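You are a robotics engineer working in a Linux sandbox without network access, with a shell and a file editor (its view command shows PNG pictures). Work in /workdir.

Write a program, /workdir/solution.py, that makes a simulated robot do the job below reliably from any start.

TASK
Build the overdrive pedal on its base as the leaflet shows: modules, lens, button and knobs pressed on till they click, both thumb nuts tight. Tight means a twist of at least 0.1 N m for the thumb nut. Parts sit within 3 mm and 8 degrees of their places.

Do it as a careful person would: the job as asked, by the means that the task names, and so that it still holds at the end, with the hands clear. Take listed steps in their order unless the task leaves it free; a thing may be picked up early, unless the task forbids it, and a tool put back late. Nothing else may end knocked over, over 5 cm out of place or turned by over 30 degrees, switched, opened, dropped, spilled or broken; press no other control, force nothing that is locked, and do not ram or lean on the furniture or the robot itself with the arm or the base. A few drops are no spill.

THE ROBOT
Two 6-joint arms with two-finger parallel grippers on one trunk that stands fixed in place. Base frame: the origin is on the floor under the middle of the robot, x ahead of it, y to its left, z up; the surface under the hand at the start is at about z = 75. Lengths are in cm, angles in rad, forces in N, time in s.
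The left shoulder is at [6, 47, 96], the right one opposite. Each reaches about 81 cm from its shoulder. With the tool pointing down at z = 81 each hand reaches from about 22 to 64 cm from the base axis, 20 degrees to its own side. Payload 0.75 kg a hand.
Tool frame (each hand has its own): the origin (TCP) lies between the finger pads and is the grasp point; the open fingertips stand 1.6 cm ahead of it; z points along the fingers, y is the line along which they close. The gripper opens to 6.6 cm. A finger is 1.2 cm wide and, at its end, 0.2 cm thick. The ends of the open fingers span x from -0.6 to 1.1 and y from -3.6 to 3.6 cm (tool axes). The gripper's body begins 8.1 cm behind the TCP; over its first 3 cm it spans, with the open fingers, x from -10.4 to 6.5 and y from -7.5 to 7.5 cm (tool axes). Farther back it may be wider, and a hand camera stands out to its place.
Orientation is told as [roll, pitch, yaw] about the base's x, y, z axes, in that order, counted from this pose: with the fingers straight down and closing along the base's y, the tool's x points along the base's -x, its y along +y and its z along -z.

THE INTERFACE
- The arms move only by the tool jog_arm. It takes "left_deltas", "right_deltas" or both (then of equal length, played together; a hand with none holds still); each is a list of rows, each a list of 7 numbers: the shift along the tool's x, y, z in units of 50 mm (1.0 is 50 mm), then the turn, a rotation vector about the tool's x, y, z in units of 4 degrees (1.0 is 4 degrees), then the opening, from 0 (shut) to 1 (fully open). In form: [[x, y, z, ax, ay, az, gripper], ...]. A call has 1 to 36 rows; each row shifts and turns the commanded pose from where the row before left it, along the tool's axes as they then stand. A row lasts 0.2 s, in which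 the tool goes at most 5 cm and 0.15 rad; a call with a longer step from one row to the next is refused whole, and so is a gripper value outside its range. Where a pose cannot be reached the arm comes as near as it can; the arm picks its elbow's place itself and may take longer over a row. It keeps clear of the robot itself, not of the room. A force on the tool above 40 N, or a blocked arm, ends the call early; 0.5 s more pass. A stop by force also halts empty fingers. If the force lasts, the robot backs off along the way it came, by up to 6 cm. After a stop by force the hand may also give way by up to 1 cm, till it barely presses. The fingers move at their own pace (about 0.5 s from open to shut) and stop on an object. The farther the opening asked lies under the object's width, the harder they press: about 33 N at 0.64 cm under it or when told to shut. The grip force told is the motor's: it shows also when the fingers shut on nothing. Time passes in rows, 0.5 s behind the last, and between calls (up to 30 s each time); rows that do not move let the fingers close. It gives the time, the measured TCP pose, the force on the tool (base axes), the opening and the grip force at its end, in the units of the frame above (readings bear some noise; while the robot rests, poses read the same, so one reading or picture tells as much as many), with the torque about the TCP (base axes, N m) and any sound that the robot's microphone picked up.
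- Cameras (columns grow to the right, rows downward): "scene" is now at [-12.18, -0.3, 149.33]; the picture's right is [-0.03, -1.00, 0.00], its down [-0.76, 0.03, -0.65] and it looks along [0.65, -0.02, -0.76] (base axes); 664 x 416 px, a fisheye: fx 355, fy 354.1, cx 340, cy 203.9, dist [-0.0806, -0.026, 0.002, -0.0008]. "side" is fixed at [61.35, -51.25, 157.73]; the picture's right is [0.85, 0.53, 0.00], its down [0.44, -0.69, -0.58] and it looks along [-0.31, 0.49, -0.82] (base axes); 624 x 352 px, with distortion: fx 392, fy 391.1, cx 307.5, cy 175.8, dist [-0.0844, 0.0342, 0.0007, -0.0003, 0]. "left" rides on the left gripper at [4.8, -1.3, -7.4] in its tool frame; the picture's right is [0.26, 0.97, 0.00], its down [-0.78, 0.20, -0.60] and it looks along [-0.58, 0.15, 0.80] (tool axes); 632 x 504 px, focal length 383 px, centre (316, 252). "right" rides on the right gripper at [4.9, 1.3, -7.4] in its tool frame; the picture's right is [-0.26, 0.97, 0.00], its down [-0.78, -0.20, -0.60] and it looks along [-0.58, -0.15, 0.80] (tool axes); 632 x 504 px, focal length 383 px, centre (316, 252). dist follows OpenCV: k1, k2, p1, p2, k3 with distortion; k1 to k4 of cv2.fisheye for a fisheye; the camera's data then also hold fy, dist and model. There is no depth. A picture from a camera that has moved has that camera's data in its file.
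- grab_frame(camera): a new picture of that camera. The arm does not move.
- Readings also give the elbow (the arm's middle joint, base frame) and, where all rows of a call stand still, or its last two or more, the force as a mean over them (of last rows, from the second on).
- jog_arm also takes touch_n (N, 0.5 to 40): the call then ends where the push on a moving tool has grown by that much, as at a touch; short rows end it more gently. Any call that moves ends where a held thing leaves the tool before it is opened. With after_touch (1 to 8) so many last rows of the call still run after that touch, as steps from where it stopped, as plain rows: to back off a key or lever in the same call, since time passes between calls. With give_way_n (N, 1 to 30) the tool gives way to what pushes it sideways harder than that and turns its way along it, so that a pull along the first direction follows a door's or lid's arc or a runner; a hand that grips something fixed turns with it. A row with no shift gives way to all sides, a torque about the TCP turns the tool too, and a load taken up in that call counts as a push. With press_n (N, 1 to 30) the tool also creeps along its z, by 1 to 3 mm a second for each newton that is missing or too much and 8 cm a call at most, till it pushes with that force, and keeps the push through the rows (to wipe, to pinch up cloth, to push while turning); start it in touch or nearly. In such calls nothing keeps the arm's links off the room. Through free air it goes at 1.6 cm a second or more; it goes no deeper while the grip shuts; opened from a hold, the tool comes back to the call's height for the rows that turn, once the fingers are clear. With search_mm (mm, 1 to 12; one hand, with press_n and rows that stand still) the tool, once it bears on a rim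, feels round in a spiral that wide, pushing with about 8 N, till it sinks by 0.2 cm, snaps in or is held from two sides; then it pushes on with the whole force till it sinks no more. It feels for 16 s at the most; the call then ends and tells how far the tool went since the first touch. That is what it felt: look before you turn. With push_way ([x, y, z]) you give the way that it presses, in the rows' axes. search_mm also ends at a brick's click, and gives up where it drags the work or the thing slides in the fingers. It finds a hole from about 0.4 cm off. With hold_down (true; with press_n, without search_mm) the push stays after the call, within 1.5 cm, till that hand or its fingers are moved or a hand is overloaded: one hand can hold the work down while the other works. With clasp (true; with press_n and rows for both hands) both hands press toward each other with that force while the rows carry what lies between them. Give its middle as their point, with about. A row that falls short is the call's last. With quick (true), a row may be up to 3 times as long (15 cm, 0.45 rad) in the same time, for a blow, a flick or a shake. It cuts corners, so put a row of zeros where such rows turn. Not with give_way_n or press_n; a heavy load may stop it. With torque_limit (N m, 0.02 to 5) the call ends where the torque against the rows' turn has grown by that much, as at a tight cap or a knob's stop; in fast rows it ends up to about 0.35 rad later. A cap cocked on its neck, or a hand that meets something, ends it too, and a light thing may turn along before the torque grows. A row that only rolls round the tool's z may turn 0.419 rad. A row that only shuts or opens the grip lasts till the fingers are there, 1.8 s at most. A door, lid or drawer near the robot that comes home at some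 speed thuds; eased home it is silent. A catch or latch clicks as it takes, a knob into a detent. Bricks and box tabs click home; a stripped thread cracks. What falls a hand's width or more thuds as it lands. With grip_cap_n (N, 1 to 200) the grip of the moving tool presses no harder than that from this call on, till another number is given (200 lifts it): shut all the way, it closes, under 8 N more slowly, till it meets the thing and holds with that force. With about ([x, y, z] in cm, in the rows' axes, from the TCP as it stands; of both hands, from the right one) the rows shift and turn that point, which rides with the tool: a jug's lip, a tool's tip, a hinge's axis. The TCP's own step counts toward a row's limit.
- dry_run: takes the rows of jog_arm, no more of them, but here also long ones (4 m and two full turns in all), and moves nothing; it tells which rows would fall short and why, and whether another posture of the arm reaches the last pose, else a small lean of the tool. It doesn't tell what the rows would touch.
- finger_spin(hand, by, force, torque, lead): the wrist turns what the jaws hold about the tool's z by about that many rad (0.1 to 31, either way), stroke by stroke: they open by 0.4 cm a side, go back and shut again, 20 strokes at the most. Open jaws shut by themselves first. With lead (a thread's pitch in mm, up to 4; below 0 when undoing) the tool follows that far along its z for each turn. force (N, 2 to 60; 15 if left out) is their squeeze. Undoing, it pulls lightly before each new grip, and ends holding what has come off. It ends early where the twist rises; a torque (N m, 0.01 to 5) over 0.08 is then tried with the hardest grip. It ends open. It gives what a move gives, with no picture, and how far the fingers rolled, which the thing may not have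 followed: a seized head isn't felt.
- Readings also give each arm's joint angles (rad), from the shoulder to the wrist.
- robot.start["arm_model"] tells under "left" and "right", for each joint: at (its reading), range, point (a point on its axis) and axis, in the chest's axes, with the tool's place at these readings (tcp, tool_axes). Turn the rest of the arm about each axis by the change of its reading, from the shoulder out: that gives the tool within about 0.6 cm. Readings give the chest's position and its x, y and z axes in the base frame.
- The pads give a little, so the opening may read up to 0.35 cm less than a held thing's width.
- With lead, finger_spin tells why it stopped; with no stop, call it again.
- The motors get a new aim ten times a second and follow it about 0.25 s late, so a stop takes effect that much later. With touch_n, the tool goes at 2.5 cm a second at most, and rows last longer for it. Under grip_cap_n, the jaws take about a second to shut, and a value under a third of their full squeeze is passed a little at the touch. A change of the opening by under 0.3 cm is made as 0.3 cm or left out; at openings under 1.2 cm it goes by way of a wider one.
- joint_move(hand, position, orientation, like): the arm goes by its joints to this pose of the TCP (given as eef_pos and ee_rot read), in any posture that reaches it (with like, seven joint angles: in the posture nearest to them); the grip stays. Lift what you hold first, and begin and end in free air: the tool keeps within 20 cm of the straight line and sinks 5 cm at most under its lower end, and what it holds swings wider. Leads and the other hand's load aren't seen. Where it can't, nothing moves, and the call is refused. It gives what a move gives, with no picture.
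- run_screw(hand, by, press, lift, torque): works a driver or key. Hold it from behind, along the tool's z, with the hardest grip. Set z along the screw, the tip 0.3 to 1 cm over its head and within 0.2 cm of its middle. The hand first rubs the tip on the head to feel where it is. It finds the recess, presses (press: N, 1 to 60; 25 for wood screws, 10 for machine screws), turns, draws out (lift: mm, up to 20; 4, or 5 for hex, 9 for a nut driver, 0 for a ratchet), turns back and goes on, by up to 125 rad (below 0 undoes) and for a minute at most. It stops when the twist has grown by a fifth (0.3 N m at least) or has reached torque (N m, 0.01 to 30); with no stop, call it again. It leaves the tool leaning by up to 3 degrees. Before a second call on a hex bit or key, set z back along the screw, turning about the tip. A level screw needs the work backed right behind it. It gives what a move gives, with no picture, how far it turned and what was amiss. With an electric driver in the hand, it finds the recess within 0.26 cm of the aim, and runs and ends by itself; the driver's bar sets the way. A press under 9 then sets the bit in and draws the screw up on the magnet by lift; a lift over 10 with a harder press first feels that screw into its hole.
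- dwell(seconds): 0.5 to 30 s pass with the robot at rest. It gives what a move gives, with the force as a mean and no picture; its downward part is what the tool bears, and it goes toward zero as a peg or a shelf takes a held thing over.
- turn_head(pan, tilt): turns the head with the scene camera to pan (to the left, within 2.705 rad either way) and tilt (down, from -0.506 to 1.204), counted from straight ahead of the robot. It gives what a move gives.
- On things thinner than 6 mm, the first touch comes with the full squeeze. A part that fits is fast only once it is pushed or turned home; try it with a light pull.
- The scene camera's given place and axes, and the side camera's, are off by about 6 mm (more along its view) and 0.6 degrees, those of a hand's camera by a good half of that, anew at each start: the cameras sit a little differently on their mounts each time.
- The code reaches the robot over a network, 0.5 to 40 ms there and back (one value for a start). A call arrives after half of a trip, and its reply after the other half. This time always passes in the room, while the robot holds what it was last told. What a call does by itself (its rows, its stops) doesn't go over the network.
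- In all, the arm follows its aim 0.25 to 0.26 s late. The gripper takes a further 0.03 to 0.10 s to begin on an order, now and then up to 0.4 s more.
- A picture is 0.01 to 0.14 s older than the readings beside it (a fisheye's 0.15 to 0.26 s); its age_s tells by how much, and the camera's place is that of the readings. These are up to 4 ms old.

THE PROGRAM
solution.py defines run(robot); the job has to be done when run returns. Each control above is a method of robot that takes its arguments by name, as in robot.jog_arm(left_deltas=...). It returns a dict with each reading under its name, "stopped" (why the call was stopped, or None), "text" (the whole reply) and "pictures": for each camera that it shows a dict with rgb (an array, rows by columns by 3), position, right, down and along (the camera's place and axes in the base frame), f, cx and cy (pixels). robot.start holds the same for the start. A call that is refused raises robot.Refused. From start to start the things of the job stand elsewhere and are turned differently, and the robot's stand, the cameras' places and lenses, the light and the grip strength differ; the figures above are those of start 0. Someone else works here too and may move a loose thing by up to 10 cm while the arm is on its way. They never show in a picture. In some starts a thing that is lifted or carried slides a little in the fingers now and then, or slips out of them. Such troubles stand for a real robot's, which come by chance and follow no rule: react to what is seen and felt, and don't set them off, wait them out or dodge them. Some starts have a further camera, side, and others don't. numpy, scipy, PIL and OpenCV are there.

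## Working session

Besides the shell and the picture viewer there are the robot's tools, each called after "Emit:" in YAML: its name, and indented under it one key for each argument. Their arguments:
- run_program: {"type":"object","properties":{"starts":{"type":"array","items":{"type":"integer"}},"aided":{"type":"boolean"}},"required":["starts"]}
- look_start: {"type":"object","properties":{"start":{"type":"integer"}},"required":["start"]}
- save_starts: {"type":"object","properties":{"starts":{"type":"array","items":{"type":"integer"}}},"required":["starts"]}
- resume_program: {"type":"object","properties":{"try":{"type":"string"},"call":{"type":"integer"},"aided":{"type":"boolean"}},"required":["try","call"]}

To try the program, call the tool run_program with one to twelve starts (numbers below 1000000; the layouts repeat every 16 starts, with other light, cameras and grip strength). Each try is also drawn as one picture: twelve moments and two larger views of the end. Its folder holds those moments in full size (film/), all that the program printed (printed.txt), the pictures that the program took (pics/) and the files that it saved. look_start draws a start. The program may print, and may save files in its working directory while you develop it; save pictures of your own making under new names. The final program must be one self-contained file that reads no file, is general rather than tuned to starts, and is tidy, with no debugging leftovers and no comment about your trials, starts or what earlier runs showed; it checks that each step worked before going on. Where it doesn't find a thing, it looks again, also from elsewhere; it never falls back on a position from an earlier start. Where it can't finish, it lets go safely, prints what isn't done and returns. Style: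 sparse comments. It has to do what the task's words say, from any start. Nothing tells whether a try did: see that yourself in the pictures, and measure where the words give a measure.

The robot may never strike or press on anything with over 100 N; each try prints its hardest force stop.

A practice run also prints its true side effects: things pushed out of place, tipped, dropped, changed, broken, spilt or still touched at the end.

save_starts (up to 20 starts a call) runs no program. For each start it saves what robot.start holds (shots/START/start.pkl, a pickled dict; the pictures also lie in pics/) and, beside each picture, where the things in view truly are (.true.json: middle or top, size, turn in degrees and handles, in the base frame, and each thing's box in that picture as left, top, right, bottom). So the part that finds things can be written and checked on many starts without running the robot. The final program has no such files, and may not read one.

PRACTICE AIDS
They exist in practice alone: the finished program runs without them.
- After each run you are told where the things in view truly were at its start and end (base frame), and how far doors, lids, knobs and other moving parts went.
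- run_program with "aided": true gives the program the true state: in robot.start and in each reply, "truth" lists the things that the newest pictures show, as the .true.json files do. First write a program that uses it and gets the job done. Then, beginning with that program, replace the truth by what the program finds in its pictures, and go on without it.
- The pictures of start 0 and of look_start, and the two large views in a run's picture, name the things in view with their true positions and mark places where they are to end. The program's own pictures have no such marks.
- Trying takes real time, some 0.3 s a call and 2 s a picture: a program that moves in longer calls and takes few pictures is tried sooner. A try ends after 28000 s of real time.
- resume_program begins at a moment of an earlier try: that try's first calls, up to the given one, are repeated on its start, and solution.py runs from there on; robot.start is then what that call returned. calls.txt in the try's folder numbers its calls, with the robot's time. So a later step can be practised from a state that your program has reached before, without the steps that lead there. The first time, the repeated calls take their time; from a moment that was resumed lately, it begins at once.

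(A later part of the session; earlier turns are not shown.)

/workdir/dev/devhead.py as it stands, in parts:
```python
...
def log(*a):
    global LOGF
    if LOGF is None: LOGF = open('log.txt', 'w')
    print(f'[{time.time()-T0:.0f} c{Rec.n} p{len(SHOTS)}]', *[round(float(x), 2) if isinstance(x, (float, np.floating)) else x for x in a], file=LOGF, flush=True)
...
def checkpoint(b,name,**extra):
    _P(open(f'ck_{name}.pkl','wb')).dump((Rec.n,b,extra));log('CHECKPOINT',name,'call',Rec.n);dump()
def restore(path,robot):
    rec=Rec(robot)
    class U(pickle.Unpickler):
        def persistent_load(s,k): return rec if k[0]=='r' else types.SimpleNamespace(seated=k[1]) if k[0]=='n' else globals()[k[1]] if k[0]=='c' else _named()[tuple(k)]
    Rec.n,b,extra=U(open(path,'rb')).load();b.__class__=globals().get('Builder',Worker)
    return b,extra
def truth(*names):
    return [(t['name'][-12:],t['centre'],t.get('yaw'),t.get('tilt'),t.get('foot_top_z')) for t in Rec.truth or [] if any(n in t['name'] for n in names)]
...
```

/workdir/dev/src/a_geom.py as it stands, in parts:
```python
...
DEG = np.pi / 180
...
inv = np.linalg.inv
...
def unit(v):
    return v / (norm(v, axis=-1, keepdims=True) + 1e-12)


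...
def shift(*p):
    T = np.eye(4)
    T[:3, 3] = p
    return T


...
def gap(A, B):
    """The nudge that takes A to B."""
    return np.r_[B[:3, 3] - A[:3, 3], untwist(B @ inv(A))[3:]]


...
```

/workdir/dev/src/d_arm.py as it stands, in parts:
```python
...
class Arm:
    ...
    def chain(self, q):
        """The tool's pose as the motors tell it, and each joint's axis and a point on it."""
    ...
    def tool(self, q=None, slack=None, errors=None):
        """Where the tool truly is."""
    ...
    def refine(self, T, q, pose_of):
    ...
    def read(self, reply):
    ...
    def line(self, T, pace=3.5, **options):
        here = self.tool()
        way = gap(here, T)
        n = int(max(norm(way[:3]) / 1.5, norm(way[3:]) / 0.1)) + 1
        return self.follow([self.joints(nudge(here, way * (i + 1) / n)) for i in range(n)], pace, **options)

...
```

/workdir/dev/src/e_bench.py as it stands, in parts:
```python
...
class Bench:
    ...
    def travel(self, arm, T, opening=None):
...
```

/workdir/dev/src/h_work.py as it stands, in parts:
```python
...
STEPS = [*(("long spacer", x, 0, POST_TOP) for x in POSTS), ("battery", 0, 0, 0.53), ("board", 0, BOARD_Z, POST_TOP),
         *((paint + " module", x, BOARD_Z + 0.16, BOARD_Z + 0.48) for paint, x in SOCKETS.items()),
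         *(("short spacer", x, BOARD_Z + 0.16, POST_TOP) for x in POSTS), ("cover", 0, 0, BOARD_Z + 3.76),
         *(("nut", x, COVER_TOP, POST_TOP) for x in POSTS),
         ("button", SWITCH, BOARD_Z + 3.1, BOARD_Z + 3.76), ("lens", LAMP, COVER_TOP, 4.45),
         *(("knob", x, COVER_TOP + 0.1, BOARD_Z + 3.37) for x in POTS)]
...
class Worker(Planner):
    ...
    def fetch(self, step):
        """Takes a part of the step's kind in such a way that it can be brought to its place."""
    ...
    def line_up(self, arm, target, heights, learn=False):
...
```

```bash
cd /workdir; cat dev/src/e_bench.py dev/src/f_find.py
```

```text
# ---------------------------------------------------------------- the bench: what stands where, and moving among it

class Thing:
    def __init__(self, kind, pose, shape=None):
        self.kind, self.pose, self.shape = kind, pose, (shape or SHAPES[kind]).pack()
        self.fitted = False

    @property
    def centre(self):
        return apply(self.pose, self.shape.middle)


def apart(a, A, b, B, limit):
    """The distance between two posed shapes, if under limit."""
    a.pack(), b.pack()
    if norm(apply(A, a.middle) - apply(B, b.middle)) > a.radius + b.radius + max(limit, 0):
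        return limit
    T = inv(B) @ A
    return a.distance(apply(inv(T), b.points), b.distance(apply(T, a.points), limit))


class Bench:
    def __init__(self, robot):
        self.robot = robot
        self.arms = [Arm(robot, "left"), Arm(robot, "right")]
        self.base, self.calibration, self.things = None, None, []
        self.mat = None
        self.wall = np.inf

    def other(self, arm):
        return self.arms[arm is self.arms[0]]

    def level(self, height):
        return (self.base.pose[2, 3] if self.base else 77) + height

    def room(self, arm, T, width, load=(), skip=(), limit=1.5, planning=False):
        """The least gap between the hand at T, with its load, and anything else."""
        pieces = arm.pieces(T, width) + [(shape, T @ hold) for shape, hold in load]
        other = self.other(arm)
        things = [(t.shape, t.pose) for t in self.things if t.pose is not None and t not in skip and t not in (arm.held, other.held)
                  and norm(t.centre - T[:3, 3]) < t.shape.radius + 26]
        for shape, pose in pieces:
            corners = apply(pose, np.vstack(shape.corners))
            limit = min(limit, corners[:, 2].min() - self.level(TABLE if self.mat else MAT), self.wall - corners[:, 0].max())
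            for obstacle, place in things:
                limit = apart(shape, pose, obstacle, place, limit)
            if limit < -0.2:
                return limit
        there = other.tool()
        if norm(there[:3, 3] - T[:3, 3]) < 50 and not planning:
            theirs, bones = other.pieces(there, other.width), other.bones(other.q)
            if other.held:
                theirs.append((other.held.shape, there @ other.hold))
            mine = arm.bones(arm.rough_joints(T))
            limit = min(limit, norm(mine[:, None] - bones, axis=2).min() - 11,
                        theirs[0][0].distance(apply(inv(there), mine), 9) - 7)
            for shape, pose in pieces:
                limit = min(limit, shape.distance(apply(inv(pose), bones), 9) - 7,
                            *(apart(shape, pose, b, B, 4) - 2 for b, B in theirs))
        return limit

    def raised(self, arm, T, height):
        """The pose lifted to a height, and drawn in toward the shoulder as far as the reach asks."""
        T = shift(0, 0, max(0, height - T[2, 3])) @ T
        inward = unit((arm.shoulder - T[:3, 3]) * (1, 1, 0))
        for _ in range(20):
            if arm.stretch(T) > 59.2:
                T = shift(*inward * 0.5) @ T
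        return T

    def route(self, arm, T, width):
        """Joint angles that lead to T with room all the way, or None."""
        load = [(arm.held.shape, arm.hold)] if arm.held else []
        here, goal = arm.tool(), arm.joints(T)
        ends = [(P[:3, 3], self.room(arm, P, width, load) - 0.1) for P in (here, T)]

        def free(path):
            for a, b in zip([arm.q] + path, path):
                n = int(norm((b - a) * (55, 50, 35, 20, 20, 12)) / 1.5) + 1
                for t in np.random.default_rng(0).permutation(n):
                    P = arm.tool(a + (b - a) * (t + 0.5) / n)
                    need = min(1.0, *(room + 0.12 * norm(P[:3, 3] - p) for p, room in ends))
                    if self.room(arm, P, width, load, limit=1.0) < need:
                        return False
            return True

        if free([goal]):
            return [goal]
        low = max(min(here[2, 3], T[2, 3]), self.level(3))
        for back, rise in itertools.product((0, 7, 14), (1.5, 4, 7, 10, 14, 19)):
            first, last = (self.raised(arm, P, low + rise) for P in (here, T))
            way = [first] + [shift(-back, arm.side * back / 2, 0) @ P for P in (first, last) if back] + [last]
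            path = [arm.joints(P) for P in way] + [goal]
            if free(path):
                return path
        return None

    def travel(self, arm, T, opening=None):
        opening = arm.opening if opening is None else opening
        width = arm.width if arm.held else max(opening, arm.width)
        path = self.route(arm, T, width)
        if path is None and self.park(self.other(arm)):
            path = self.route(arm, T, width)
        if path is None:
            raise Trouble(f"no free way for the {arm.name} arm")
        arm.opening = opening
        if norm(arm.tool()[:3, 3] - T[:3, 3]) > 6:
            arm.trim = np.eye(4)
            path[-1] = arm.joints(T)
        if arm.follow(path, 2.5 if arm.held else 3.5):
            raise Trouble(f"the {arm.name} arm was stopped on its way")

    def park(self, arm):
        """Takes an arm out of the other's way; tells whether it moved."""
        T = shift(31, arm.side * 40, self.level(20)) @ hand_pose(-arm.side * 0.3)
        path = None if norm(arm.tool()[:3, 3] - T[:3, 3]) < 3 else self.route(arm, T, arm.width)
        if path:
            arm.follow(path)
        return bool(path)

    def viewpoint(self, arm, target, distance, orientation, ray=17 * DEG):
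        """The tool's pose that puts the target in the clear part of the picture."""
        eye = arm.mount[:3, 3]
        spot = eye + distance * unit(np.array([-np.tan(ray), -eye[1] / distance, 1]))
        return shift(*target) @ orientation @ shift(*-spot)

    def look(self, arm, picture=None):
        picture = picture or self.robot.grab_frame(camera=arm.name)["pictures"][arm.name]
        tool, other = arm.tool(), self.other(arm)
        back = inv(tool @ arm.mount)
        screens = [(shape, back @ T, 0.1 if self.calibration else 0.5) for shape, T in arm.pieces(tool, arm.width)[1:]]
        screens += [(shape, back @ T, 0.25) for shape, T in other.pieces(other.tool(), other.width)]
        centre = np.array([picture["cx"], picture["cy"]]) - 0.5
        return View(picture["rgb"], picture["f"], centre, tool @ arm.mount, screens, arm.balance)

    # -- calibration

    def find_base(self):
        """Looks over the bench till one of the hands sees the base plate."""
        spots = [(x, y, yaw) for yaw in (0, 0.7) for x, y in ((33, 8), (33, 22), (42, 10), (26, 5))]
        for (x, y, yaw), arm in itertools.product(spots, self.arms):
            self.park(self.other(arm))
            self.travel(arm, shift(x, arm.side * y, self.level(24)) @ hand_pose(-arm.side * yaw), 6.6)
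            view = self.look(arm)
            tint = mat_tint(view.rgb)
            view.balance = view.balance if tint is None else tint
            guesses = []
            for centre, area in view.blobs("blue", 40):
                p = view.on_plane(centre, self.level(-0.7))
                if 0.3 < area / (2 * view.f / norm(p - view.pose[:3, 3])) ** 2 < 2:
                    guesses += [view.scan(BASE, shift(*p) @ turn(Z * a) @ shift(-SWITCH, 0, 0), 8)
                                for a in np.arange(0, 360, 5) * DEG]
            if guesses:
                T = max(guesses, key=lambda guess: guess[0])[1]
                fit = Fit([(view, BASE)], lambda d: [inv(view.pose) @ nudge(T, d)], [1.5] * 3 + [0.06] * 3, (10, 6, 4, 3))
                if fit.support[0] > 0.6 and fit.seen[0] > 100:
                    self.base = Thing("base", T, BASE)
                    self.things.append(self.base)
                    self.wall = T[0, 3] + 13
                    return arm
        raise Trouble("the base plate was not found")

    def fit_mount(self, arm, shots):
        """Finds where the camera sits on the gripper, from the fingers' edges in (view, opening) pairs."""
        bare = [(View(v.rgb, v.f, v.centre, None, [], arm.balance), w) for v, w in shots]
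        terms = [(view, FINGERS[s]) for view, _ in bare for s in (1, -1)]
        sigma = np.array([0.25, 0.25, 0.35, 0.007, 0.007, 0.007])

        def place(x):
            back = inv(arm.mount @ twist(x))
            return [back @ shift(0, s * w / 2, 0) for _, w in bare for s in (1, -1)]

        traces = [Trace(view, shape, T) for (view, shape), T in zip(terms, place(np.zeros(6)))]
        shades = [np.log(trace.view.map("smooth").mean(2) + 10) for trace in traces]

        def contrast(x, d):
            total = 0
            for trace, shade, T in zip(traces, shades, place(x)):
                uv, n = trace.view.pixel(apply(T, trace.points[trace.rim])), trace.normal[trace.rim] * d
                total += np.minimum(np.diff(sample(shade, np.stack([uv - n, uv + n])), axis=0), 0.6).sum()
            return total

        x = np.zeros(6)
        for d in (14, 8, 4, 2):
            best = contrast(x, d)
            for _, step in itertools.product(range(4), np.vstack([np.eye(6)[:3], -np.eye(6)[:3]]) * d * 0.012):
                while (score := contrast(x + step, d)) > best:
                    x, best = x + step, score
        fit = Fit(terms, place, sigma, (5, 3, 3), x)
        if np.mean(fit.support) < 0.5:
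            raise Trouble(f"the {arm.name} fingers were not made out")
        arm.mount = arm.mount @ twist(fit.x)
        return fit

    def in_way(self, view, but):
        """The parts that may hide others in a view."""
        back = inv(view.pose)
        return [(t.shape, back @ t.pose, 0.05) for t in self.things if t not in but and t.kind in KINDS and t.pose is not None]

    def anchor(self, arm, view, learn=True):
        """Corrects a view's pose, and the arm's, by what is fixed to the pedal; the calibration learns from it."""
        fixed = [t for t in self.things if t is self.base or t.fitted and KINDS[t.kind].big]
        doubt = np.linalg.cholesky(self.calibration.doubt(arm) * 2)
        pedal = inv(view.pose) @ self.base.pose
        blur = norm(doubt[:3], axis=1).max() * view.f / norm(pedal[:3, 3])
        start = np.zeros(6)
        if blur > 6 and len(fixed) == 1:
            turns = np.linspace(-2, 2, 9) * norm(doubt[5])
            found = max((view.scan(BASE, self.base.pose @ turn(Z * a), int(min(3 * blur, 110))) for a in turns),
                        key=lambda guess: guess[0])[1]
            start = np.linalg.solve(doubt, untwist(inv(self.base.pose) @ found))
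        inner = [inv(self.base.pose) @ t.pose for t in fixed]
        fit = Fit([(view, t.shape) for t in fixed], lambda x: [pedal @ twist(doubt @ x) @ T for T in inner],
                  np.ones(6), (10, 6, 4, 3) if blur > 4 else (8, 4, 3), start, lambda v: self.in_way(v, fixed))
        self.last = fit
        if sum(fit.seen) < 60 or np.average(fit.support, weights=fit.seen) < 0.5:
            return False
        seen = pedal @ twist(doubt @ fit.x)
        if learn:
            self.calibration.add(arm, seen, inv(doubt).T @ fit.info @ inv(doubt))
            move = self.calibration.pedal() @ inv(self.base.pose)
            for thing in self.things:
                thing.pose = None if thing.pose is None else move @ thing.pose
        view.pose, view.doubt = self.base.pose @ inv(seen), 0.05
        arm.trim = view.pose @ inv(arm.tool(errors=arm.errors) @ arm.mount)
        arm.read(arm.reply)
        return True

    def calibrate(self):
        first = self.find_base()
        self.calibration, views = Calibration(self.arms, self.base.pose), []
        for arm in (first, self.other(first)):
            self.park(self.other(arm))
            shots = []
            for opening in (2.4, 4.2, 6.6):
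                self.travel(arm, shift(31 + opening / 2, arm.side * 20, self.level(17)) @ hand_pose(0, -0.2), opening)
                arm.grip(opening)
                shots.append((self.look(arm), arm.width))
            tints_seen = [t for t in (mat_tint(view.rgb) for view, _ in shots) if t is not None]
            arm.balance = np.median(tints_seen, axis=0) if tints_seen else arm.balance
            self.last = self.fit_mount(arm, shots)
            log('mount', arm.name, self.last.x, np.round(self.last.support, 2), arm.balance)
            taken = []
            for yaw, pitch, distance, along in ((0, 10, 31, 0), (45, 20, 24, 0), (90, 5, 22, 2), (130, 0, 26, 0), (60, 40, 17, -3),
                                                (20, 30, 19, 3), (0, 0, 16, 5), (-45, 0, 24, 2), (-90, 0, 20, 3), (75, 15, 15, 5),
                                                (30, -15, 27, 0)):
                target = self.base.pose[:3, 3] + Y * arm.side * along
                view = self.glance(arm, target, distance, hand_pose(-arm.side * yaw * DEG, pitch * DEG))
                taken += [(view, inv(self.base.pose) @ view.pose)] if view and view.anchored else []
            if len(taken) < 6:
                raise Trouble(f"the {arm.name} camera could not be calibrated")
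            views += taken
        for view, pose in views:
            view.pose = self.base.pose @ pose
        return [view for view, _ in views]

    def glance(self, arm, target, distance, orientation, ray=25 * DEG):
        """A view of the target from about this way, or None."""
        outward = unit((target - arm.shoulder) * (1, 1, 0))
        for tilt, more in itertools.product(np.arange(0, 50, 5) * DEG, (0, 3)):
            T = self.viewpoint(arm, target, distance + more, turn(np.cross(outward, Z) * tilt) @ orientation, ray)
            if arm.reaches(T, 57.5) and self.room(arm, T, 6.6, limit=3) >= 2:
                self.travel(arm, T, 6.6)
                view = self.look(arm)
                before = view.pose
                view.anchored = self.anchor(arm, view)
                view.maps.clear()
                log('glance', arm.name, view.anchored, round(tilt / DEG), np.round(self.last.support, 2), np.round(self.last.seen), untwist(inv(inv(before) @ self.base.pose) @ inv(view.pose) @ self.base.pose) * np.repeat((10, 1 / DEG), 3))
                return view
        return None


# ---------------------------------------------------------------- finding the parts

# spots to look at: ahead of the pedal, out to the arm's side, and the camera's heading
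TOURS = [[(-12, 3, 30), (-8, 14, 0), (-8, 25, 10), (-8, 37, 0), (5, 38, 0), (5, 30, 40), (5, 22, 0), (6, 12, 50), (3, 25, 90)],
         [(-17, 2, 60), (-17, 14, 30), (-17, 26, 0), (-14, 40, -30), (0, 44, -40), (11, 36, -50), (12, 26, 70), (12, 14, -30),
          (10, 3, 30), (0, 4, 70), (-3, 14, -60)]]


class Chart:
    """Top views of the bench: how much the pictures agree that a colour lies at some height over each spot."""
    CELL = 0.2

    def __init__(self, bench, views, height, names, hiding=()):
        self.frame = bench.base.pose @ turn(Z * np.pi / 2)
        self.grid = np.stack(np.meshgrid(np.arange(-24, 18, self.CELL), np.arange(-52, 52, self.CELL), [0], indexing="ij"), -1)[:, :, 0]
        self.points = apply(self.frame, self.grid)
        self.points[..., 2] = bench.surface(self.points) + height
        self.weight, sums = 0, dict.fromkeys(names, 0)
        for view in views:
            small, back = view.cut((0, 0), view.size, 2), inv(view.pose)
            P = np.float32(apply(back, self.points))
            uv = small.pixel(P)
            weight = sample(small.map("clear"), uv) * ((uv > 1) & (uv < small.size - 2)).all(-1) * (P[..., 2] > 4)
            for thing in hiding:
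                some = weight > 0
                weight[some] *= ~thing.shape.hides(apply(inv(thing.pose), view.pose[:3, 3]), apply(inv(thing.pose), self.points[some]))
            weight *= (20 / np.maximum(norm(P, axis=-1), 20)) ** 3
            self.weight = self.weight + weight
            sums = {name: total + weight * sample(small.map(name), uv) for name, total in sums.items()}
        self.votes = {name: total / (self.weight + 0.1) for name, total in sums.items()}

    def peaks(self, name, length, width, least, most):
        """Spots and headings at which a patch of this size stands out."""
        n = int((length / 2 + 1.2) / self.CELL)
        u, v = np.mgrid[-n:n + 1, -n:n + 1] * self.CELL
        yaws, scores = np.arange(0, np.pi, 0.8 / length if length > 3 else 4), []
        for yaw in yaws:
            out = np.maximum(abs(u * np.cos(yaw) + v * np.sin(yaw)) - length / 2, abs(v * np.cos(yaw) - u * np.sin(yaw)) - width / 2)
            body, ring = out < -0.15, (out > 0.5) & (out < 1.1)
            scores.append(cv2.filter2D(self.votes[name], -1, body / body.sum() - 0.7 * ring / ring.sum()))
        score, near = np.max(scores, axis=0), int(width / self.CELL) * 2 + 1
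        spots = np.argwhere((score == cv2.dilate(score, np.ones((near, near)))) & (score > least))
        return [(self.points[i, j], heading(self.frame) + yaws[np.argmax([s[i, j] for s in scores])])
                for i, j in sorted(spots, key=lambda spot: -score[tuple(spot)])[:most]]


class Finder(Bench):
    def surface(self, points):
        """The height of what a part at these spots rests on."""
        if self.mat is None:
            return self.level(MAT) + 0 * points[..., 2]
        p = apply(inv(self.mat.pose), points)[..., :2]
        on = ((p > self.mat.shape.low[0, :2]) & (p < self.mat.shape.high[0, :2])).all(-1)
        return np.where(on, self.level(MAT), self.level(TABLE))

    def find_mat(self, views):
        """Measures the mat, and sets out the zone behind it that the hands keep out of."""
        chart = Chart(self, views, 0, ["mat"])
        green = chart.votes["mat"] > 0.6
        xs, ys = chart.grid[green.sum(1) * Chart.CELL > 25, 0, 0], chart.grid[0, green.sum(0) * Chart.CELL > 8, 1]
        if len(xs) < 50 or len(ys) < 100:
            raise Trouble("the mat was not made out")
        near, far, right, left = xs.min() - 0.55, xs.max() + 0.55, ys.min() - 0.55, ys.max() + 0.55
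        self.mat = Thing("mat", chart.frame, Shape("wood", 50).box((near, far), (right, left), (TABLE, MAT)))
        low, tall = ([(far + x, y, z) for x, z in side for y in (-70, 70)] for side in (
            [(0.2, TABLE), (0.2, 1.8), (25, 9.5), (25, TABLE)], [(5, TABLE), (15, 42), (30, 42), (30, TABLE)]))
        self.things += [self.mat, Thing("low clutter", chart.frame, Shape("white", 500).block(low)),
                        Thing("tall clutter", chart.frame, Shape("white", 500).block(tall))]
        self.wall = np.inf
        log('mat', near, far, right, left)

    def best_views(self, views, centre, radius, most, thing=None):
        """Cuts from those views that show a spot best."""
        probes, ranks = centre + radius * 0.7 * np.array([0 * X, X, Y, -X, -Y, Z * 0.3]), []
        for view in views:
            P = apply(inv(view.pose), probes)
            share = view.shows(P).mean()
            share = share and view.shows(P, self.in_way(view, [thing]) if radius < 5 else ()).mean()
            ranks.append(share ** 3 / max(norm(P[0]), 15) * (share > 0.4))
        return [views[i].around(centre, radius + 1.2) for i in np.argsort(ranks)[::-1][:most] if ranks[i] > 0]

    def refit(self, shape, pose, views, sigma, reach=(5, 3), thing=None):
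        """Fits one shape to several views, each of which may be a little off; gives the pose and how well it fits."""
        def place(x):
            return [inv(view.pose) @ shift(*x[6 + 3 * i:9 + 3 * i]) @ nudge(pose, x[:6]) for i, view in enumerate(views)]

        fit = Fit([(view, shape) for view in views], place, np.r_[sigma, np.repeat([view.doubt for view in views], 3)], reach,
                  hiding=lambda view: self.in_way(view, [thing]))
        match = [view.scan(shape, view.pose @ T, 1)[0] for view, T in zip(views, fit.poses)]
        strain = (fit.x[6:] ** 2 / np.repeat([view.doubt for view in views], 3) ** 2).mean()
        score = np.average(np.add(fit.support, match), weights=np.add(fit.seen, 1e-6)) / 2 - 0.02 * min(strain, 5)
        return nudge(pose, fit.x[:6]), score

    def judge(self, kind, spot, views, yaw=None, reach=0.6, thing=None):
        """The best way in which a part of this kind could lie near a spot: its score and pose."""
        shape, results = kind.shape, []
        floors = set(self.surface(spot + 0.7 * np.array([X, Y, -X, -Y])))
        floors = {self.level(MAT), self.level(MAT + 1)} if kind.name == "board" else floors
        for (rest, period), floor in itertools.product(kind.rests, floors):
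            if yaw is None or rest[2, 2] < 0.5:
                yaws = np.arange(0, period - 0.01, min(0.5 / shape.radius, 0.3))
            else:
                yaws = yaw + np.add.outer([0, np.pi], np.array([-0.4, 0, 0.4]) / shape.radius).ravel()
            guesses = [slide(views[:4], shape, shift(*spot[:2], floor) @ turn(Z * a) @ rest, reach) for a in yaws]
            results += sorted(guesses, key=lambda guess: -guess[0])[:1 + (period > 4)]
        results.sort(key=lambda guess: -guess[0])
        best = -1, None
        for rough, pose in results[:4]:
            if rough > max(results[0][0] - 0.15, 0.3):
                pose, score = self.refit(shape, pose, views, [0.3, 0.3, 0.04, 0.01, 0.01, 0.15], thing=thing)
                score -= 0.04 * (pose[2, 2] < 0.5 and not kind.flips)
                log('   ', kind.name, pose[:3, 3], pose[2, :3].round(), rough, score) if VERBOSE else 0
                best = max(best, (score, pose), key=lambda guess: guess[0])
        return best

    def taken(self, point, but=None):
        return any(t is not but and t.kind not in ("mat", "low clutter") and t.pose is not None
                   and t.shape.distance(apply(inv(t.pose), point[None]), 1) < 0.25 for t in self.things)

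    def find(self, wanted, views):
        """Gives a pose to as many of these things as the views show."""
        for big in (True, False):
            kinds = [kind for kind in KINDS.values() if kind.big == big and any(t.kind == kind.name for t in wanted)]
            if not kinds:
                continue
            hiding = [t for t in self.things if t.kind == "cover" and t.pose is not None]
            chart = Chart(self, views, 0.7 + big, {kind.paint for kind in kinds} | {"knots"}, hiding)
            found = []
            for kind in kinds:
                length, width = sorted(kind.size[:2], reverse=True)
                seeds = chart.peaks(kind.paint, length, width, 0.15, kind.count + 6 - 5 * big)
                if not big:
                    seeds += [s for s in chart.peaks("knots", 1.4, 1.4, 0.15, 60) if self.surface(s[0]) < self.level(MAT - 0.1)
                              and "spacer" in kind.name and all(norm(s[0] - p) > 0.5 for p, _ in seeds)]
                for spot, yaw in seeds:
                    cuts = [] if self.taken(spot) else self.best_views(views, spot, kind.shape.radius, 5)
                    if len(cuts) > 1:
                        found.append((*self.judge(kind, spot, cuts, yaw if length > 3 else None, 1.2), kind))
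            for score, pose, kind in sorted(found, key=lambda f: -f[0]):
                thing = next((t for t in wanted if t.kind == kind.name and t.pose is None), None)
                free = pose is not None and not self.taken(apply(pose, kind.shape.middle))
                if free and score > 0.3: log('found' if thing and score > 0.62 else '  rival', kind.name, score, pose[:3, 3], pose[2, :3].round(1))
                if thing and score > 0.62 and free:
                    thing.pose = pose

    def tour(self, arm, spots):
        views = [self.glance(arm, apply(self.base.pose, np.array([-y * arm.side, x, 0])), 26, hand_pose(-arm.side * yaw * DEG, -15 * DEG))
                 for x, y, yaw in spots]
        return [view for view in views if view]

    def seek(self, thing):
        """Looks for a part round where it last was, then all over the bench."""
        views, tours = [], [(arm, spots) for spots in TOURS for arm in self.arms]
        if thing.pose is not None:
            arm = min(self.arms, key=lambda arm: norm(arm.shoulder - thing.centre))
            y, x = apply(inv(self.base.pose), thing.centre)[:2] * (-arm.side, 1)
            tours.insert(0, (arm, [(x - 5, y, 0), (x + 2, y + 5, 0), (x + 2, y - 5, 40), (x, y, 80), (x - 3, y, -40)]))
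        thing.pose, thing.fitted = None, False
        for arm, spots in tours:
            views += self.tour(arm, spots)
            self.find([thing], views)
            if thing.pose is not None:
                return
        raise Trouble(f"a {thing.kind} was not found")

    def survey(self, views):
        for arm in sorted(self.arms, key=lambda arm: abs(arm.tool()[1, 3])):
            views += self.tour(arm, TOURS[0])
        self.find_mat(views)
        parts = [Thing(kind.name, None) for kind in KINDS.values() for _ in range(kind.count)]
        self.things += parts
        self.find(parts, views)
        board = next(t for t in parts if t.kind == "board")
        if board.pose is not None:
            self.things.append(Thing("rails", board.pose, RAILS))
        chart = Chart(self, views, 0.3, ["wood"])
        for spot, _ in chart.peaks("wood", 0.6, 0.6, 0.3, 30):
            if not self.taken(spot) and (self.surface(spot + 1.2 * np.array([X, Y, -X, -Y])) > self.level(MAT - 0.1)).all():
                self.things.append(Thing("peg", shift(*spot), PEG))
                log('peg', spot)
```

```bash
cd /workdir; cat dev/src/g_plan.py dev/src/h_work.py dev/devhead.py dev/x1.py dev/mk.sh dev/L dev/v.py dev/shots.py
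```

```text
# ---------------------------------------------------------------- choosing grips

TIP, PAD = 1.62, 0.36        # the fingertip's end and the finger's middle line, in the tool's frame
PITCHES = np.arange(-180, 180, 7.5) * DEG


class Stop:
    """A pose at which a part is taken or left, and the hand poses that can hold it there."""

    def __init__(self, bench, thing, pose, rise, seated=False):
        self.bench, self.thing, self.pose, self.rise, self.seated = bench, thing, pose, rise, seated
        kind = self.kind = KINDS[thing.kind]
        self.floor = apply(pose, np.vstack(kind.shape.corners))[:, 2].min() + (kind.rim if seated or kind.big else 0.22)
        self.ways, self.known = {}, {}
        variants = pose @ np.array(kind.same)
        for g, (frame, width, extra) in enumerate(kind.grips):
            for p, pitch in enumerate(PITCHES):
                T = variants @ self.hand(g, p, 0.3)
                fit = (abs(T[:, 2, 1]) < 0.2) & (T[:, 2, 2] < -0.54)
                for arm in bench.arms if fit.any() else ():
                    wrist = T[:, :3, 3] - arm.reach * T[:, :3, 2] - arm.shoulder
                    stretch = np.maximum(norm(wrist, axis=1), norm(wrist + Z * rise, axis=1))
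                    facing = -(unit(T[:, :2, 0]) * unit(wrist[:, :2])).sum(1)
                    cost = ((np.arccos(np.clip(-T[:, 2, 2], -1, 1)) / ((20 if seated else 45) * DEG)) ** 2 + extra * (0.5 + seated)
                            + 0.3 * (1 - facing) ** 2 + 0.3 * np.maximum(stretch - 57, 0) ** 2)
                    good = np.flatnonzero(fit & (stretch < 58.9))
                    if len(good):
                        self.ways[arm, g, p] = [(cost[i], variants[i]) for i in good[np.argsort(cost[good])]]

    def hand(self, g, p, past):
        """The tool's pose in the part's frame, with the fingertips this far past the grip's middle."""
        return self.kind.grips[g][0] @ turn(Y * (np.pi - PITCHES[p])) @ shift(-PAD, 0, past - TIP)

    def past(self, key):
        T = self.ways[key][0][1] @ self.hand(*key[1:], 0)
        lowest = apply(T, np.array([[PAD - 0.5, 0, TIP], [PAD + 0.5, 0, TIP]]))[:, 2].min()
        return min(0.65, (lowest - self.floor) / -T[2, 2])

    def best(self, key):
        """The cost, the part's pose and the fingers' opening for the best hand pose with this grip."""
            arm, width, best = key[0], self.kind.grips[key[1]][1], (np.inf, None, None)
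            hand = self.hand(*key[1:], self.past(key))
            skip = [self.thing] + [t for t in self.bench.things if t.kind == "low clutter" and self.bench.taken_by(t, self.pose)]
            for cost, pose in self.ways[key]:
                T = pose @ hand
                if cost >= best[0] or not (arm.reaches(T, 59.2, 0.15) and arm.reaches(shift(0, 0, self.rise) @ T, 59.2, 0.15)):
                    continue
                for spare, tight in [(0.3, 0)] if self.seated else [(0.6, 0), (0.3, 0.5)]:
                    opening, room = min(width + 2 * spare, 6.6), 1.0
                    for height in (0, 0.55, self.rise / 2 + 0.3, self.rise):
                        if room >= 0.1:
                            free = self.bench.room(arm, shift(0, 0, height) @ T, opening, skip=skip, limit=room, planning=True)
                            room = room if height == 0 and free >= 0.1 else free
                    if room >= 0.1 and cost + tight + 4 * max(0.7 - room, 0) ** 2 < best[0]:
                        best = cost + tight + 4 * max(0.7 - room, 0) ** 2, pose, opening
                    if room > 0.4:
                        break
            if self.kind.big and apart(PALMS[arm.side], hand, self.kind.shape, np.eye(4), 1) < 0.5:
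                best = np.inf, None, None
            self.known[key] = best


class Move:
    """The best way to take a part at one stop and leave it at another, without letting go."""

    def __init__(self, start, end, limit=20.0):
        self.cost, self.end = np.inf, end
        keys = sorted(start.ways.keys() & end.ways.keys(), key=lambda k: (start.ways[k][0][0] + end.ways[k][0][0], k[0].side, k[1:]))
        for key in keys:
            past = min(start.past(key), end.past(key))
            shallow = 2 * max(0.3 - past, 0)
            if past < -0.2 or start.ways[key][0][0] + end.ways[key][0][0] + shallow >= min(self.cost, limit):
                continue
            if start.best(key)[0] + end.ways[key][0][0] + shallow < min(self.cost, limit):
                cost = start.best(key)[0] + end.best(key)[0] + shallow
                if cost < min(self.cost, limit):
                    self.cost, self.arm, self.width = cost, key[0], start.kind.grips[key[1]][1]
                    self.hold = inv(start.hand(*key[1:], past))
                    (_, self.source, self.opening), (_, self.target, self.release) = start.best(key), end.best(key)


class Planner(Finder):
    def taken_by(self, obstacle, pose):
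        return obstacle.shape.distance(apply(inv(obstacle.pose), pose[None, :3, 3]), 1) < 0

    def clearings(self, thing, near):
        """Spots on the mat with free room round them, those next to a point first."""
        kind, spots = KINDS[thing.kind], []
        low, high = self.mat.shape.low[0] + kind.shape.radius + 0.8, self.mat.shape.high[0] - kind.shape.radius - 0.8
        others = [t for t in self.things if t is not thing and t is not self.mat and t.pose is not None]
        for x, y in itertools.product(np.arange(low[0], high[0] - 4, 1.0), np.arange(low[1], high[1], 1.5)):
            p = apply(self.mat.pose, np.array([x, y, MAT]))
            if norm(p - near) < 25:
                free = min(t.shape.distance(apply(inv(t.pose), p + [(0, 0, 0.2), (0, 0, 1.2)]), 7) for t in others) - kind.shape.radius
                if free > 1:
                    spots.append((norm(p - near) + 3 * max(3 - free, 0), p))
        chosen = []
        for _, p in sorted(spots, key=lambda spot: spot[0]):
            if all(norm(p - other) > 4 for other in chosen):
                chosen.append(p)
        return chosen

    def stages(self, thing, rests):
        """Poses in which a part may be set down to be taken anew."""
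        kind, x = KINDS[thing.kind], self.base.pose[0, 3]
        for y, count in ((0, 3), (-19, 2), (19, 2)):
            for spot, (rest, period) in itertools.product(self.clearings(thing, np.array([x - 7, y, self.level(MAT)]))[:count], rests):
                for yaw in np.arange(0, period - 0.01, np.pi / 6):
                    yield Stop(self, thing, shift(*spot) @ turn(Z * yaw) @ rest, 1.5)

    def plan(self, thing, goal, rise):
        """The next move toward a part's place: straight there, or to where it can be taken better."""
        kind = KINDS[thing.kind]
        start, end = Stop(self, thing, thing.pose, 3), Stop(self, thing, goal, rise, True)
        best = Move(start, end)
        total = best.cost
        for rests in (kind.rests[:1], kind.rests[1:]) if not kind.big else ():
            for stage in self.stages(thing, rests) if total > 5 else ():
                second = Move(stage, end, total - 3)
                first = Move(start, stage, total - 3 - second.cost) if second.cost < np.inf else second
                if first.cost + second.cost + 3 < total:
                    best, total = first, first.cost + second.cost + 3
            if total < np.inf:
                return best
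        if total == np.inf and not kind.big:
            others = [rest for rest in kind.rests if min(norm((rest[0] @ S)[2, :3] - thing.pose[2, :3]) for S in kind.same) > 0.7]
            for rests in [[rest] for rest in kind.rests if rest is kind.rests[0] or any(rest is other for other in others)] + [kind.rests]:
                for stage in self.stages(thing, rests):
                    move = Move(start, stage, min(best.cost, 20))
                    best = move if move.cost < best.cost else best
                if best.cost < np.inf:
                    break
        if best.cost == np.inf:
            raise Trouble(f"no grip reaches the {thing.kind}")
        return best


# ---------------------------------------------------------------- taking parts and setting them down

BOARD_Z = 1.87
COVER_TOP = 3.9
# the leaflet's steps: kind, place of its underside on the pedal, and the height from which it meets its seat
STEPS = [*(("long spacer", x, 0, POST_TOP) for x in POSTS), ("battery", 0, 0, 0.53), ("board", 0, BOARD_Z, POST_TOP),
         *((paint + " module", x, BOARD_Z + 0.16, BOARD_Z + 0.48) for paint, x in SOCKETS.items()),
         *(("short spacer", x, BOARD_Z + 0.16, POST_TOP) for x in POSTS), ("cover", 0, 0, BOARD_Z + 3.76),
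         *(("nut", x, COVER_TOP, POST_TOP) for x in POSTS),
         ("button", SWITCH, BOARD_Z + 3.1, BOARD_Z + 3.76), ("lens", LAMP, COVER_TOP, 4.45),
         *(("knob", x, COVER_TOP + 0.1, BOARD_Z + 3.37) for x in POTS)]


class Lost(Trouble):
    """A part is not where it was thought to be."""


class Worker(Planner):
    def place_of(self, step):
        kind, x, z, _ = step
        return self.base.pose @ shift(x, 0, z - KINDS[kind].foot)

    def sight(self, arm, thing):
        """Measures a lying part anew, from close by."""
        kind, view = KINDS[thing.kind], self.look(arm)
        self.anchor(arm, view, False)
        cut = view.around(thing.centre, kind.shape.radius + 1)
        cut.doubt = 0.06
        _, pose = slide([cut], kind.shape, thing.pose, 0.5)
        upright = kind.round and abs(pose[2, 2]) > 0.9
        pose, score = self.refit(kind.shape, pose, [cut], [0.3, 0.3, 0.03, 0.005, 0.005, 1e-4 if upright else 0.1], thing=thing)
        log('  sight', thing.kind, score, gap(thing.pose, pose) * np.repeat((10, 1 / DEG), 3), view.doubt)
        if score < 0.5:
            raise Lost(f"the {thing.kind} is not where it was")
        thing.pose = pose

    def gauge(self, arm, view, slack=1.0):
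        """Measures how the part sits in the fingers."""
        thing, back = arm.held, inv(arm.mount)
        cut = view.around(apply(view.pose @ back @ arm.hold, thing.shape.middle), thing.shape.radius + 1)
        sigma = np.array([0.12, 0.03, 0.08, 0.008, 0.02, 0.008]) * slack
        fit = Fit([(cut, thing.shape)], lambda x: [back @ nudge(arm.hold, x)], sigma, (8, 4, 3))
        log('  gauge', thing.kind, fit.support[0], fit.seen[0], fit.x * np.repeat((10, 1 / DEG), 3), 'width', arm.width)
        if fit.support[0] > 0.45:
            arm.hold = nudge(arm.hold, fit.x)
        return fit.support[0] > 0.45

    def take(self, thing, move):
        arm, hand = move.arm, inv(move.hold)
        thing.pose = move.source
        self.travel(arm, shift(0, 0, 3) @ thing.pose @ hand, move.opening)
        for height in (1.4, 0):
            self.sight(arm, thing)
            arm.line(shift(0, 0, height) @ thing.pose @ hand, 1.0)
        arm.settle(thing.pose @ hand)
        log('  at grip', gap(arm.tool(), thing.pose @ hand) * np.repeat((10, 1 / DEG), 3))
        arm.grip(0)
        log('  gripped', arm.width, move.width, arm.reply[arm.name + '_grasp_force'], gap(arm.tool(), thing.pose @ hand) * np.repeat((10, 1 / DEG), 3))
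        if not -0.45 < arm.width - move.width < 0.2:
            raise Trouble(f"the {thing.kind} was not caught")
        arm.held, arm.hold = thing, inv(arm.tool()) @ thing.pose
        arm.hold[:3, 3] += move.hold[1, 3] * Y - arm.hold[1, 3] * Y
        arm.line(shift(0, 0, 2) @ arm.tool(), 0.7)
        self.gauge(arm, self.look(arm))

    def let_go(self, arm, opening, rise):
        thing, arm.held = arm.held, None
        arm.grip(opening)
        arm.line(shift(0, 0, rise) @ arm.tool(), 1.0)

    def set_down(self, move):
        arm = move.arm
        self.travel(arm, shift(0, 0, 1.5) @ move.target @ inv(arm.hold))
        view = self.look(arm)
        self.anchor(arm, view, False)
        self.gauge(arm, view, 0.5)
        T = shift(0, 0, -0.05) @ move.target @ inv(arm.hold)
        arm.line(T, 0.4)
        arm.settle(T, 0.08, 2)
        log('  set down', gap(arm.tool(), T) * np.repeat((10, 1 / DEG), 3))
        self.let_go(arm, move.release, 3)

    def fetch(self, step):
        """Takes a part of the step's kind in such a way that it can be brought to its place."""
        rise = step[3] - step[2] + 1.2
        goal = self.place_of(step)
        thing = min((t for t in self.things if t.kind == step[0] and not t.fitted), key=lambda t: norm(t.centre - goal[:3, 3]))
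        for _ in range(8):
            move = self.plan(thing, self.place_of(step), rise)
            log('move', thing.kind, move.arm.name, 'final' if move.end.seated else 'stage', move.cost, describe(move))
            try:
                self.take(thing, move)
            except Lost as lost:
                log('LOST', lost)
                self.seek(thing)
                continue
            if move.end.seated:
                return move
            self.set_down(move)
        raise Trouble(f"the {thing.kind} could not be taken the right way")

    def line_up(self, arm, target, heights, learn=False):
        for height in heights:
            view = self.look(arm)
            inner = inv(self.base.pose) @ target
            before = arm.tool()
            ok = self.anchor(arm, view, learn)
            log('  anchor', ok, np.round(self.last.support, 2), np.round(self.last.seen), gap(before, arm.tool()) * np.repeat((10, 1 / DEG), 3))
            target = self.base.pose @ inner
            self.gauge(arm, view, 0.3)
            log('  off', gap(target, arm.tool() @ arm.hold) * np.repeat((10, 1 / DEG), 3))
            if height is not None:
                T = shift(0, 0, height) @ target @ inv(arm.hold)
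                arm.line(T, 0.3)
                arm.settle(T, 0.04, 3)
        return target


# ==== DEV
import pickle, time, traceback, os
np.set_printoptions(precision=2, suppress=True, linewidth=200)
LOGF = None
SHOTS = []
T0 = time.time()
def log(*a):
    global LOGF
    if LOGF is None: LOGF = open('log.txt', 'w')
    print(f'[{time.time()-T0:.0f} c{Rec.n} p{len(SHOTS)}]', *[round(float(x), 2) if isinstance(x, (float, np.floating)) else x for x in a], file=LOGF, flush=True)
class Rec:
    n = 0; truth = None
    def __init__(s, r): s.r = r; s.start = r.start; s.Refused = r.Refused; Rec.truth = r.start.get('truth')
    def __getattr__(s, k):
        if k.startswith('__') or k == 'r': raise AttributeError(k)
        def f(**kw):
            o = getattr(s.r, k)(**kw); Rec.n += 1
            if o.get('truth'): Rec.truth = o['truth']
            extra = [l for l in o['text'].split('\n') if not l.startswith(('clock', 'left_', 'right_', 'chest', 'head pan', 'truth')) and 'joints allow' not in l]
            if k != 'grab_frame' and (o.get('stopped') or any(l.strip() for l in extra)): log('  <', k, {a: b for a, b in kw.items() if 'deltas' not in a}, o.get('stopped'), ' / '.join(extra)[:400])
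            return o
        return f
_look = Bench.look
def look(self, arm, picture=None):
    v = _look(self, arm, picture)
    SHOTS.append(dict(arm=arm.name, q=arm.q, slack=arm.slack, width=arm.width, pose=v.pose, view=v, png=cv2.imencode('.png', v.rgb)[1], truth=Rec.truth, call=Rec.n, balance=v.balance, mount=arm.mount,
        other=(self.other(arm).tool(), self.other(arm).width), things=[(t.kind, t.pose) for t in self.things], held=[(a.name, a.held.kind, a.hold) for a in self.arms if a.held]))
    for s in SHOTS[:-40]:
        if 'view' in s: s['final'] = s.pop('view').pose
    return v
Bench.look = look
def dump():
    pickle.dump([{**{k: v for k, v in s.items() if k != 'view'}, **({'final': s['view'].pose} if 'view' in s else {})} for s in SHOTS], open('shots.pkl', 'wb'))
def describe(m):
    out=[]
    for P in (m.source, m.target):
        T=P@inv(m.hold);out.append(f'({T[0,3]:.1f},{T[1,3]:.1f}) yaw {np.arctan2(-T[1,0],-T[0,0])/DEG:.0f} pitch {-np.arcsin(T[2,0])/DEG:.0f} st {m.arm.stretch(T):.1f}')
    return ' -> '.join(out)+f' w {m.width} open {m.opening:.1f} hold {m.hold[:3,3].round(2)}'
VERBOSE=False
import sys, types, io
def _named():
    d={('s',k):v for k,v in SHAPES.items()};d.update({('k',k):v for k,v in KINDS.items()});d.update({('g',k):globals()[k] for k in('BASE','RAILS','PEG')});return d
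class _P(pickle.Pickler):
    def persistent_id(s,o):
        if isinstance(o,Rec): return ('r',0)
        if isinstance(o,(View,Fit,Stop)): return ('n',getattr(o,'seated',None))
        if isinstance(o,type) and o.__name__ in globals() and globals()[o.__name__] is o: return ('c',o.__name__)
        if isinstance(o,(Shape,Kind)):
            for k,v in _named().items():
                if v is o: return k
def checkpoint(b,name,**extra):
    _P(open(f'ck_{name}.pkl','wb')).dump((Rec.n,b,extra));log('CHECKPOINT',name,'call',Rec.n);dump()
def restore(path,robot):
    rec=Rec(robot)
    class U(pickle.Unpickler):
        def persistent_load(s,k): return rec if k[0]=='r' else types.SimpleNamespace(seated=k[1]) if k[0]=='n' else globals()[k[1]] if k[0]=='c' else _named()[tuple(k)]
    Rec.n,b,extra=U(open(path,'rb')).load();b.__class__=globals().get('Builder',Worker)
    return b,extra
def truth(*names):
    return [(t['name'][-12:],t['centre'],t.get('yaw'),t.get('tilt'),t.get('foot_top_z')) for t in Rec.truth or [] if any(n in t['name'] for n in names)]
def guarded(f):
    def run(robot):
        try: f(robot)
        except Exception: log(traceback.format_exc()); print(traceback.format_exc()[-400:])
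        dump(); print(round(time.time() - T0), 's')
    return run
def down(b, arm, target, heights, pace=0.15):
    for h in heights:
        T = shift(0, 0, h) @ target @ inv(arm.hold)
        st = arm.line(T, pace)
        log('  down', h, st, gap(target, arm.tool() @ arm.hold) * np.repeat((10, 1 / DEG), 3), arm.force, arm.width)
@guarded
def run(robot):
    b, _ = restore('/workdir/runs/013_start0/ck_survey.pkl', robot)
    for step in STEPS[:3]:
        m = b.fetch(step); arm = m.arm; thing = arm.held; entry = step[3] - step[2]
        target = b.place_of(step) @ inv(b.place_of(step)) @ m.target
        b.travel(arm, shift(0, 0, entry + 1.2) @ target @ inv(arm.hold))
        target = b.line_up(arm, target, [entry + 0.7, entry + 0.3, None])
        down(b, arm, target, [entry - 0.1, entry - 0.4])
        b.line_up(arm, target, [None]); log(truth(step[0]))
        if gap(target, arm.tool() @ arm.hold)[2] > entry - 0.25: log('BLOCKED'); break
        if entry > 1: down(b, arm, target, [entry - 1, entry - 2, entry - 3, 1, 0.3], 0.4)
        down(b, arm, target, [0.0, -0.1])
        b.let_go(arm, m.release, entry + 1); thing.fitted = True; thing.pose = target
        b.look(arm); log(truth(step[0]))
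    checkpoint(b, 'three')
#!/bin/bash
cd /workdir; cat dev/src/*.py dev/devhead.py "$@" > solution.py; python -m py_compile solution.py && wc -l solution.py
#!/bin/bash
# L [run] : show log of the newest run
d=$(ls -d /workdir/runs/${1:-*}* | tail -1); echo $d; grep -v "glance\|rival\|found\| peg " $d/log.txt | cut -c1-${W:-230} | sed 's/  */ /g; s/np.float64//g'
import sys;sys.path.insert(0,'/workdir/dev')
from lib import *
# v.py run cols scale box(x0,y0,x1,y1 | all) idx... : pictures with the model as known after the next picture
S=load(sys.argv[1]);cols=int(sys.argv[2]);sc=float(sys.argv[3]);box=None if sys.argv[4]=='all' else [int(a) for a in sys.argv[4].split(',')];ims=[]
for a in sys.argv[5:]:
    i=int(a.rstrip('p'));s=S[i];v=shotview(s);n=S[min(i+1,len(S)-1)];back=inv(v.pose);items=[]
    held={k:h for arm,k,h in n['held'] if arm==s['arm']};mine=[k for arm,k,h in s['held'] if arm==s['arm']]
    for k,h in [(k,held.get(k,h)) for arm,k,h in s['held'] if arm==s['arm']]: items.append((SHAPES[k],inv(s['mount'])@h))
    tcp=(s['pose']@inv(s['mount']))[:3,3]
    for k,P in s['things']:
        if P is not None and (k=='base' or k in SHAPES) and not(k in mine and norm(P[:3,3]-tcp)<4.5): items.append((BASE if k=='base' else SHAPES[k],back@P))
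    ims.append(label(draw(v,[] if a.endswith('p') else items,sc,box),i))
mont(ims,cols)
import sys;sys.path.insert(0,'/workdir/dev')
from lib import *
def rgb(s): return cv2.imdecode(s['png'],1)
if __name__=='__main__':
    S=load(sys.argv[1]);cols=int(sys.argv[2]);sc=float(sys.argv[3])
    idx=[]
    for a in sys.argv[4:]:
        idx+=list(range(int(a.split(':')[0]),min(len(S),int(a.split(':')[1])))) if ':' in a else [int(a)]
    mont([label(cv2.resize(cv2.rotate(rgb(S[i])[...,::-1],cv2.ROTATE_180),None,fx=sc,fy=sc,interpolation=cv2.INTER_AREA if sc<1 else cv2.INTER_CUBIC),i) for i in idx],cols)
```

```bash
cd /workdir; cat > dev/x3.py <<'EOF'
def push(arm, force, way=-Z, **options):
    here = arm.tool()
    q = arm.refine(shift(*way) @ here, arm.q, arm.tool)
    A, B = arm.chain(arm.q)[0], arm.chain(q)[0]
    w = unit(arm.chain(arm.aim)[0][:3, :3].T @ (B[:3, 3] - A[:3, 3]))
    r = arm.robot.jog_arm(**{arm.name + '_deltas': [[0, 0, 0, 0, 0, 0, arm.opening / 6.6]] * 2}, press_n=force, push_way=[float(v) for v in w], **options)
    arm.read(r)
    return r
@guarded
def run(robot):
    b, _ = restore('/workdir/runs/013_start0/ck_survey.pkl', robot)
    step = STEPS[0]
    m = b.fetch(step); arm = m.arm; thing = arm.held; entry = step[3] - step[2]
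    target = m.target
    b.travel(arm, shift(0, 0, entry + 1.2) @ target @ inv(arm.hold))
    checkpoint(b, 'held', target=target)
    for off in [(0.2, 0), (0, -0.25), (0, 0)]:
        t2 = b.line_up(arm, shift(*off, 0) @ target, [entry + 0.7, entry + 0.3, None])
        c0 = arm.reply['clock']; q0 = arm.q; aim0 = arm.aim
        r = push(arm, 8, search_mm=4)
        log('SEARCH', r['clock'] - c0, gap(target, arm.tool() @ arm.hold) * np.repeat((10, 1 / DEG), 3), arm.force, arm.width, r['stopped'], [k for k in r if not k.startswith(('left', 'right'))])
        log(r['text'][-700:])
        b.line_up(arm, target, [None]); log(truth(step[0]))
        q = arm.q
        arm.read(arm.robot.jog_arm(**{arm.name + '_deltas': [[0, 0, 0, 0, 0, 0, 0]] * 2})); log('zero rows', (arm.q - q) * 1e3, arm.force)
        arm.aim = arm.q.copy(); arm.lag = arm.SAG.copy()
        arm.line(shift(0, 0, entry + 1.2) @ target @ inv(arm.hold), 0.5); log('up', gap(target, arm.tool() @ arm.hold) * np.repeat((10, 1 / DEG), 3), arm.force)
EOF
dev/mk.sh dev/x3.py
```

```text
1695 solution.py
```

Emit:
resume_program:
  try: "013_start0"
  call: 100
  aided: true

```text
start 0: the program ran to its end; ended at 254 s after 67 calls; force stops 0; side effects: pedal low0 is still touched; picture: runs/016_start0/film.png
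truly, at the start (base frame, cm): block battery middle [35.0, -25.1, 76.7], turned -85.0 degrees; long spacer middle [34.1, 17.0, 76.8], turned 104.0 degrees; long spacer middle [40.4, 36.5, 76.8], turned 125.0 degrees; pedal circuit board middle [52.0, 5.0, 78.8], turned -90.0 degrees; short spacer middle [37.0, 15.4, 76.7], turned -59.0 degrees; short spacer middle [46.1, 34.3, 76.7], turned -54.0 degrees; pedal cover middle [51.8, 30.5, 78.2], turned -90.0 degrees; tone module middle [53.4, -18.2, 76.5], turned 93.0 degrees; tone module middle [53.8, -21.0, 76.6], turned -96.0 degrees; tone module middle [44.3, -25.2, 76.5], turned 1.0 degrees; thumb nut middle [44.2, -15.0, 76.5], turned -47.0 degrees; thumb nut middle [53.7, -14.7, 76.5], turned 18.0 degrees; lamp lens middle [42.5, -19.2, 76.4], turned -23.0 degrees; foot button middle [44.3, -31.6, 76.5], turned 173.0 degrees; pedal knob middle [49.5, -10.4, 76.8], turned 159.0 degrees; pedal knob middle [48.5, -15.8, 76.8], turned 88.0 degrees
truly, at the end (base frame, cm): block battery middle [35.0, -25.1, 76.7], turned -85.0 degrees; long spacer middle [44.2, 15.4, 83.4], turned 102.0 degrees; long spacer middle [40.4, 36.5, 76.8], turned 125.0 degrees; pedal circuit board middle [52.0, 5.0, 78.8], turned -90.0 degrees; short spacer middle [37.0, 15.4, 76.7], turned -59.0 degrees; short spacer middle [46.1, 34.3, 76.7], turned -54.0 degrees; pedal cover middle [51.8, 30.5, 78.2], turned -90.0 degrees; tone module middle [53.4, -18.2, 76.5], turned 93.0 degrees; tone module middle [53.8, -21.0, 76.6], turned -96.0 degrees; tone module middle [44.3, -25.2, 76.5], turned 1.0 degrees; thumb nut middle [44.2, -15.0, 76.5], turned -47.0 degrees; thumb nut middle [53.7, -14.7, 76.5], turned 18.0 degrees; lamp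 lens middle [42.5, -19.2, 76.4], turned -23.0 degrees; foot button middle [44.3, -31.6, 76.5], turned 173.0 degrees; pedal knob middle [49.5, -10.4, 76.8], turned 159.0 degrees; pedal knob middle [48.5, -15.8, 76.8], turned 88.0 degrees
238 s
```

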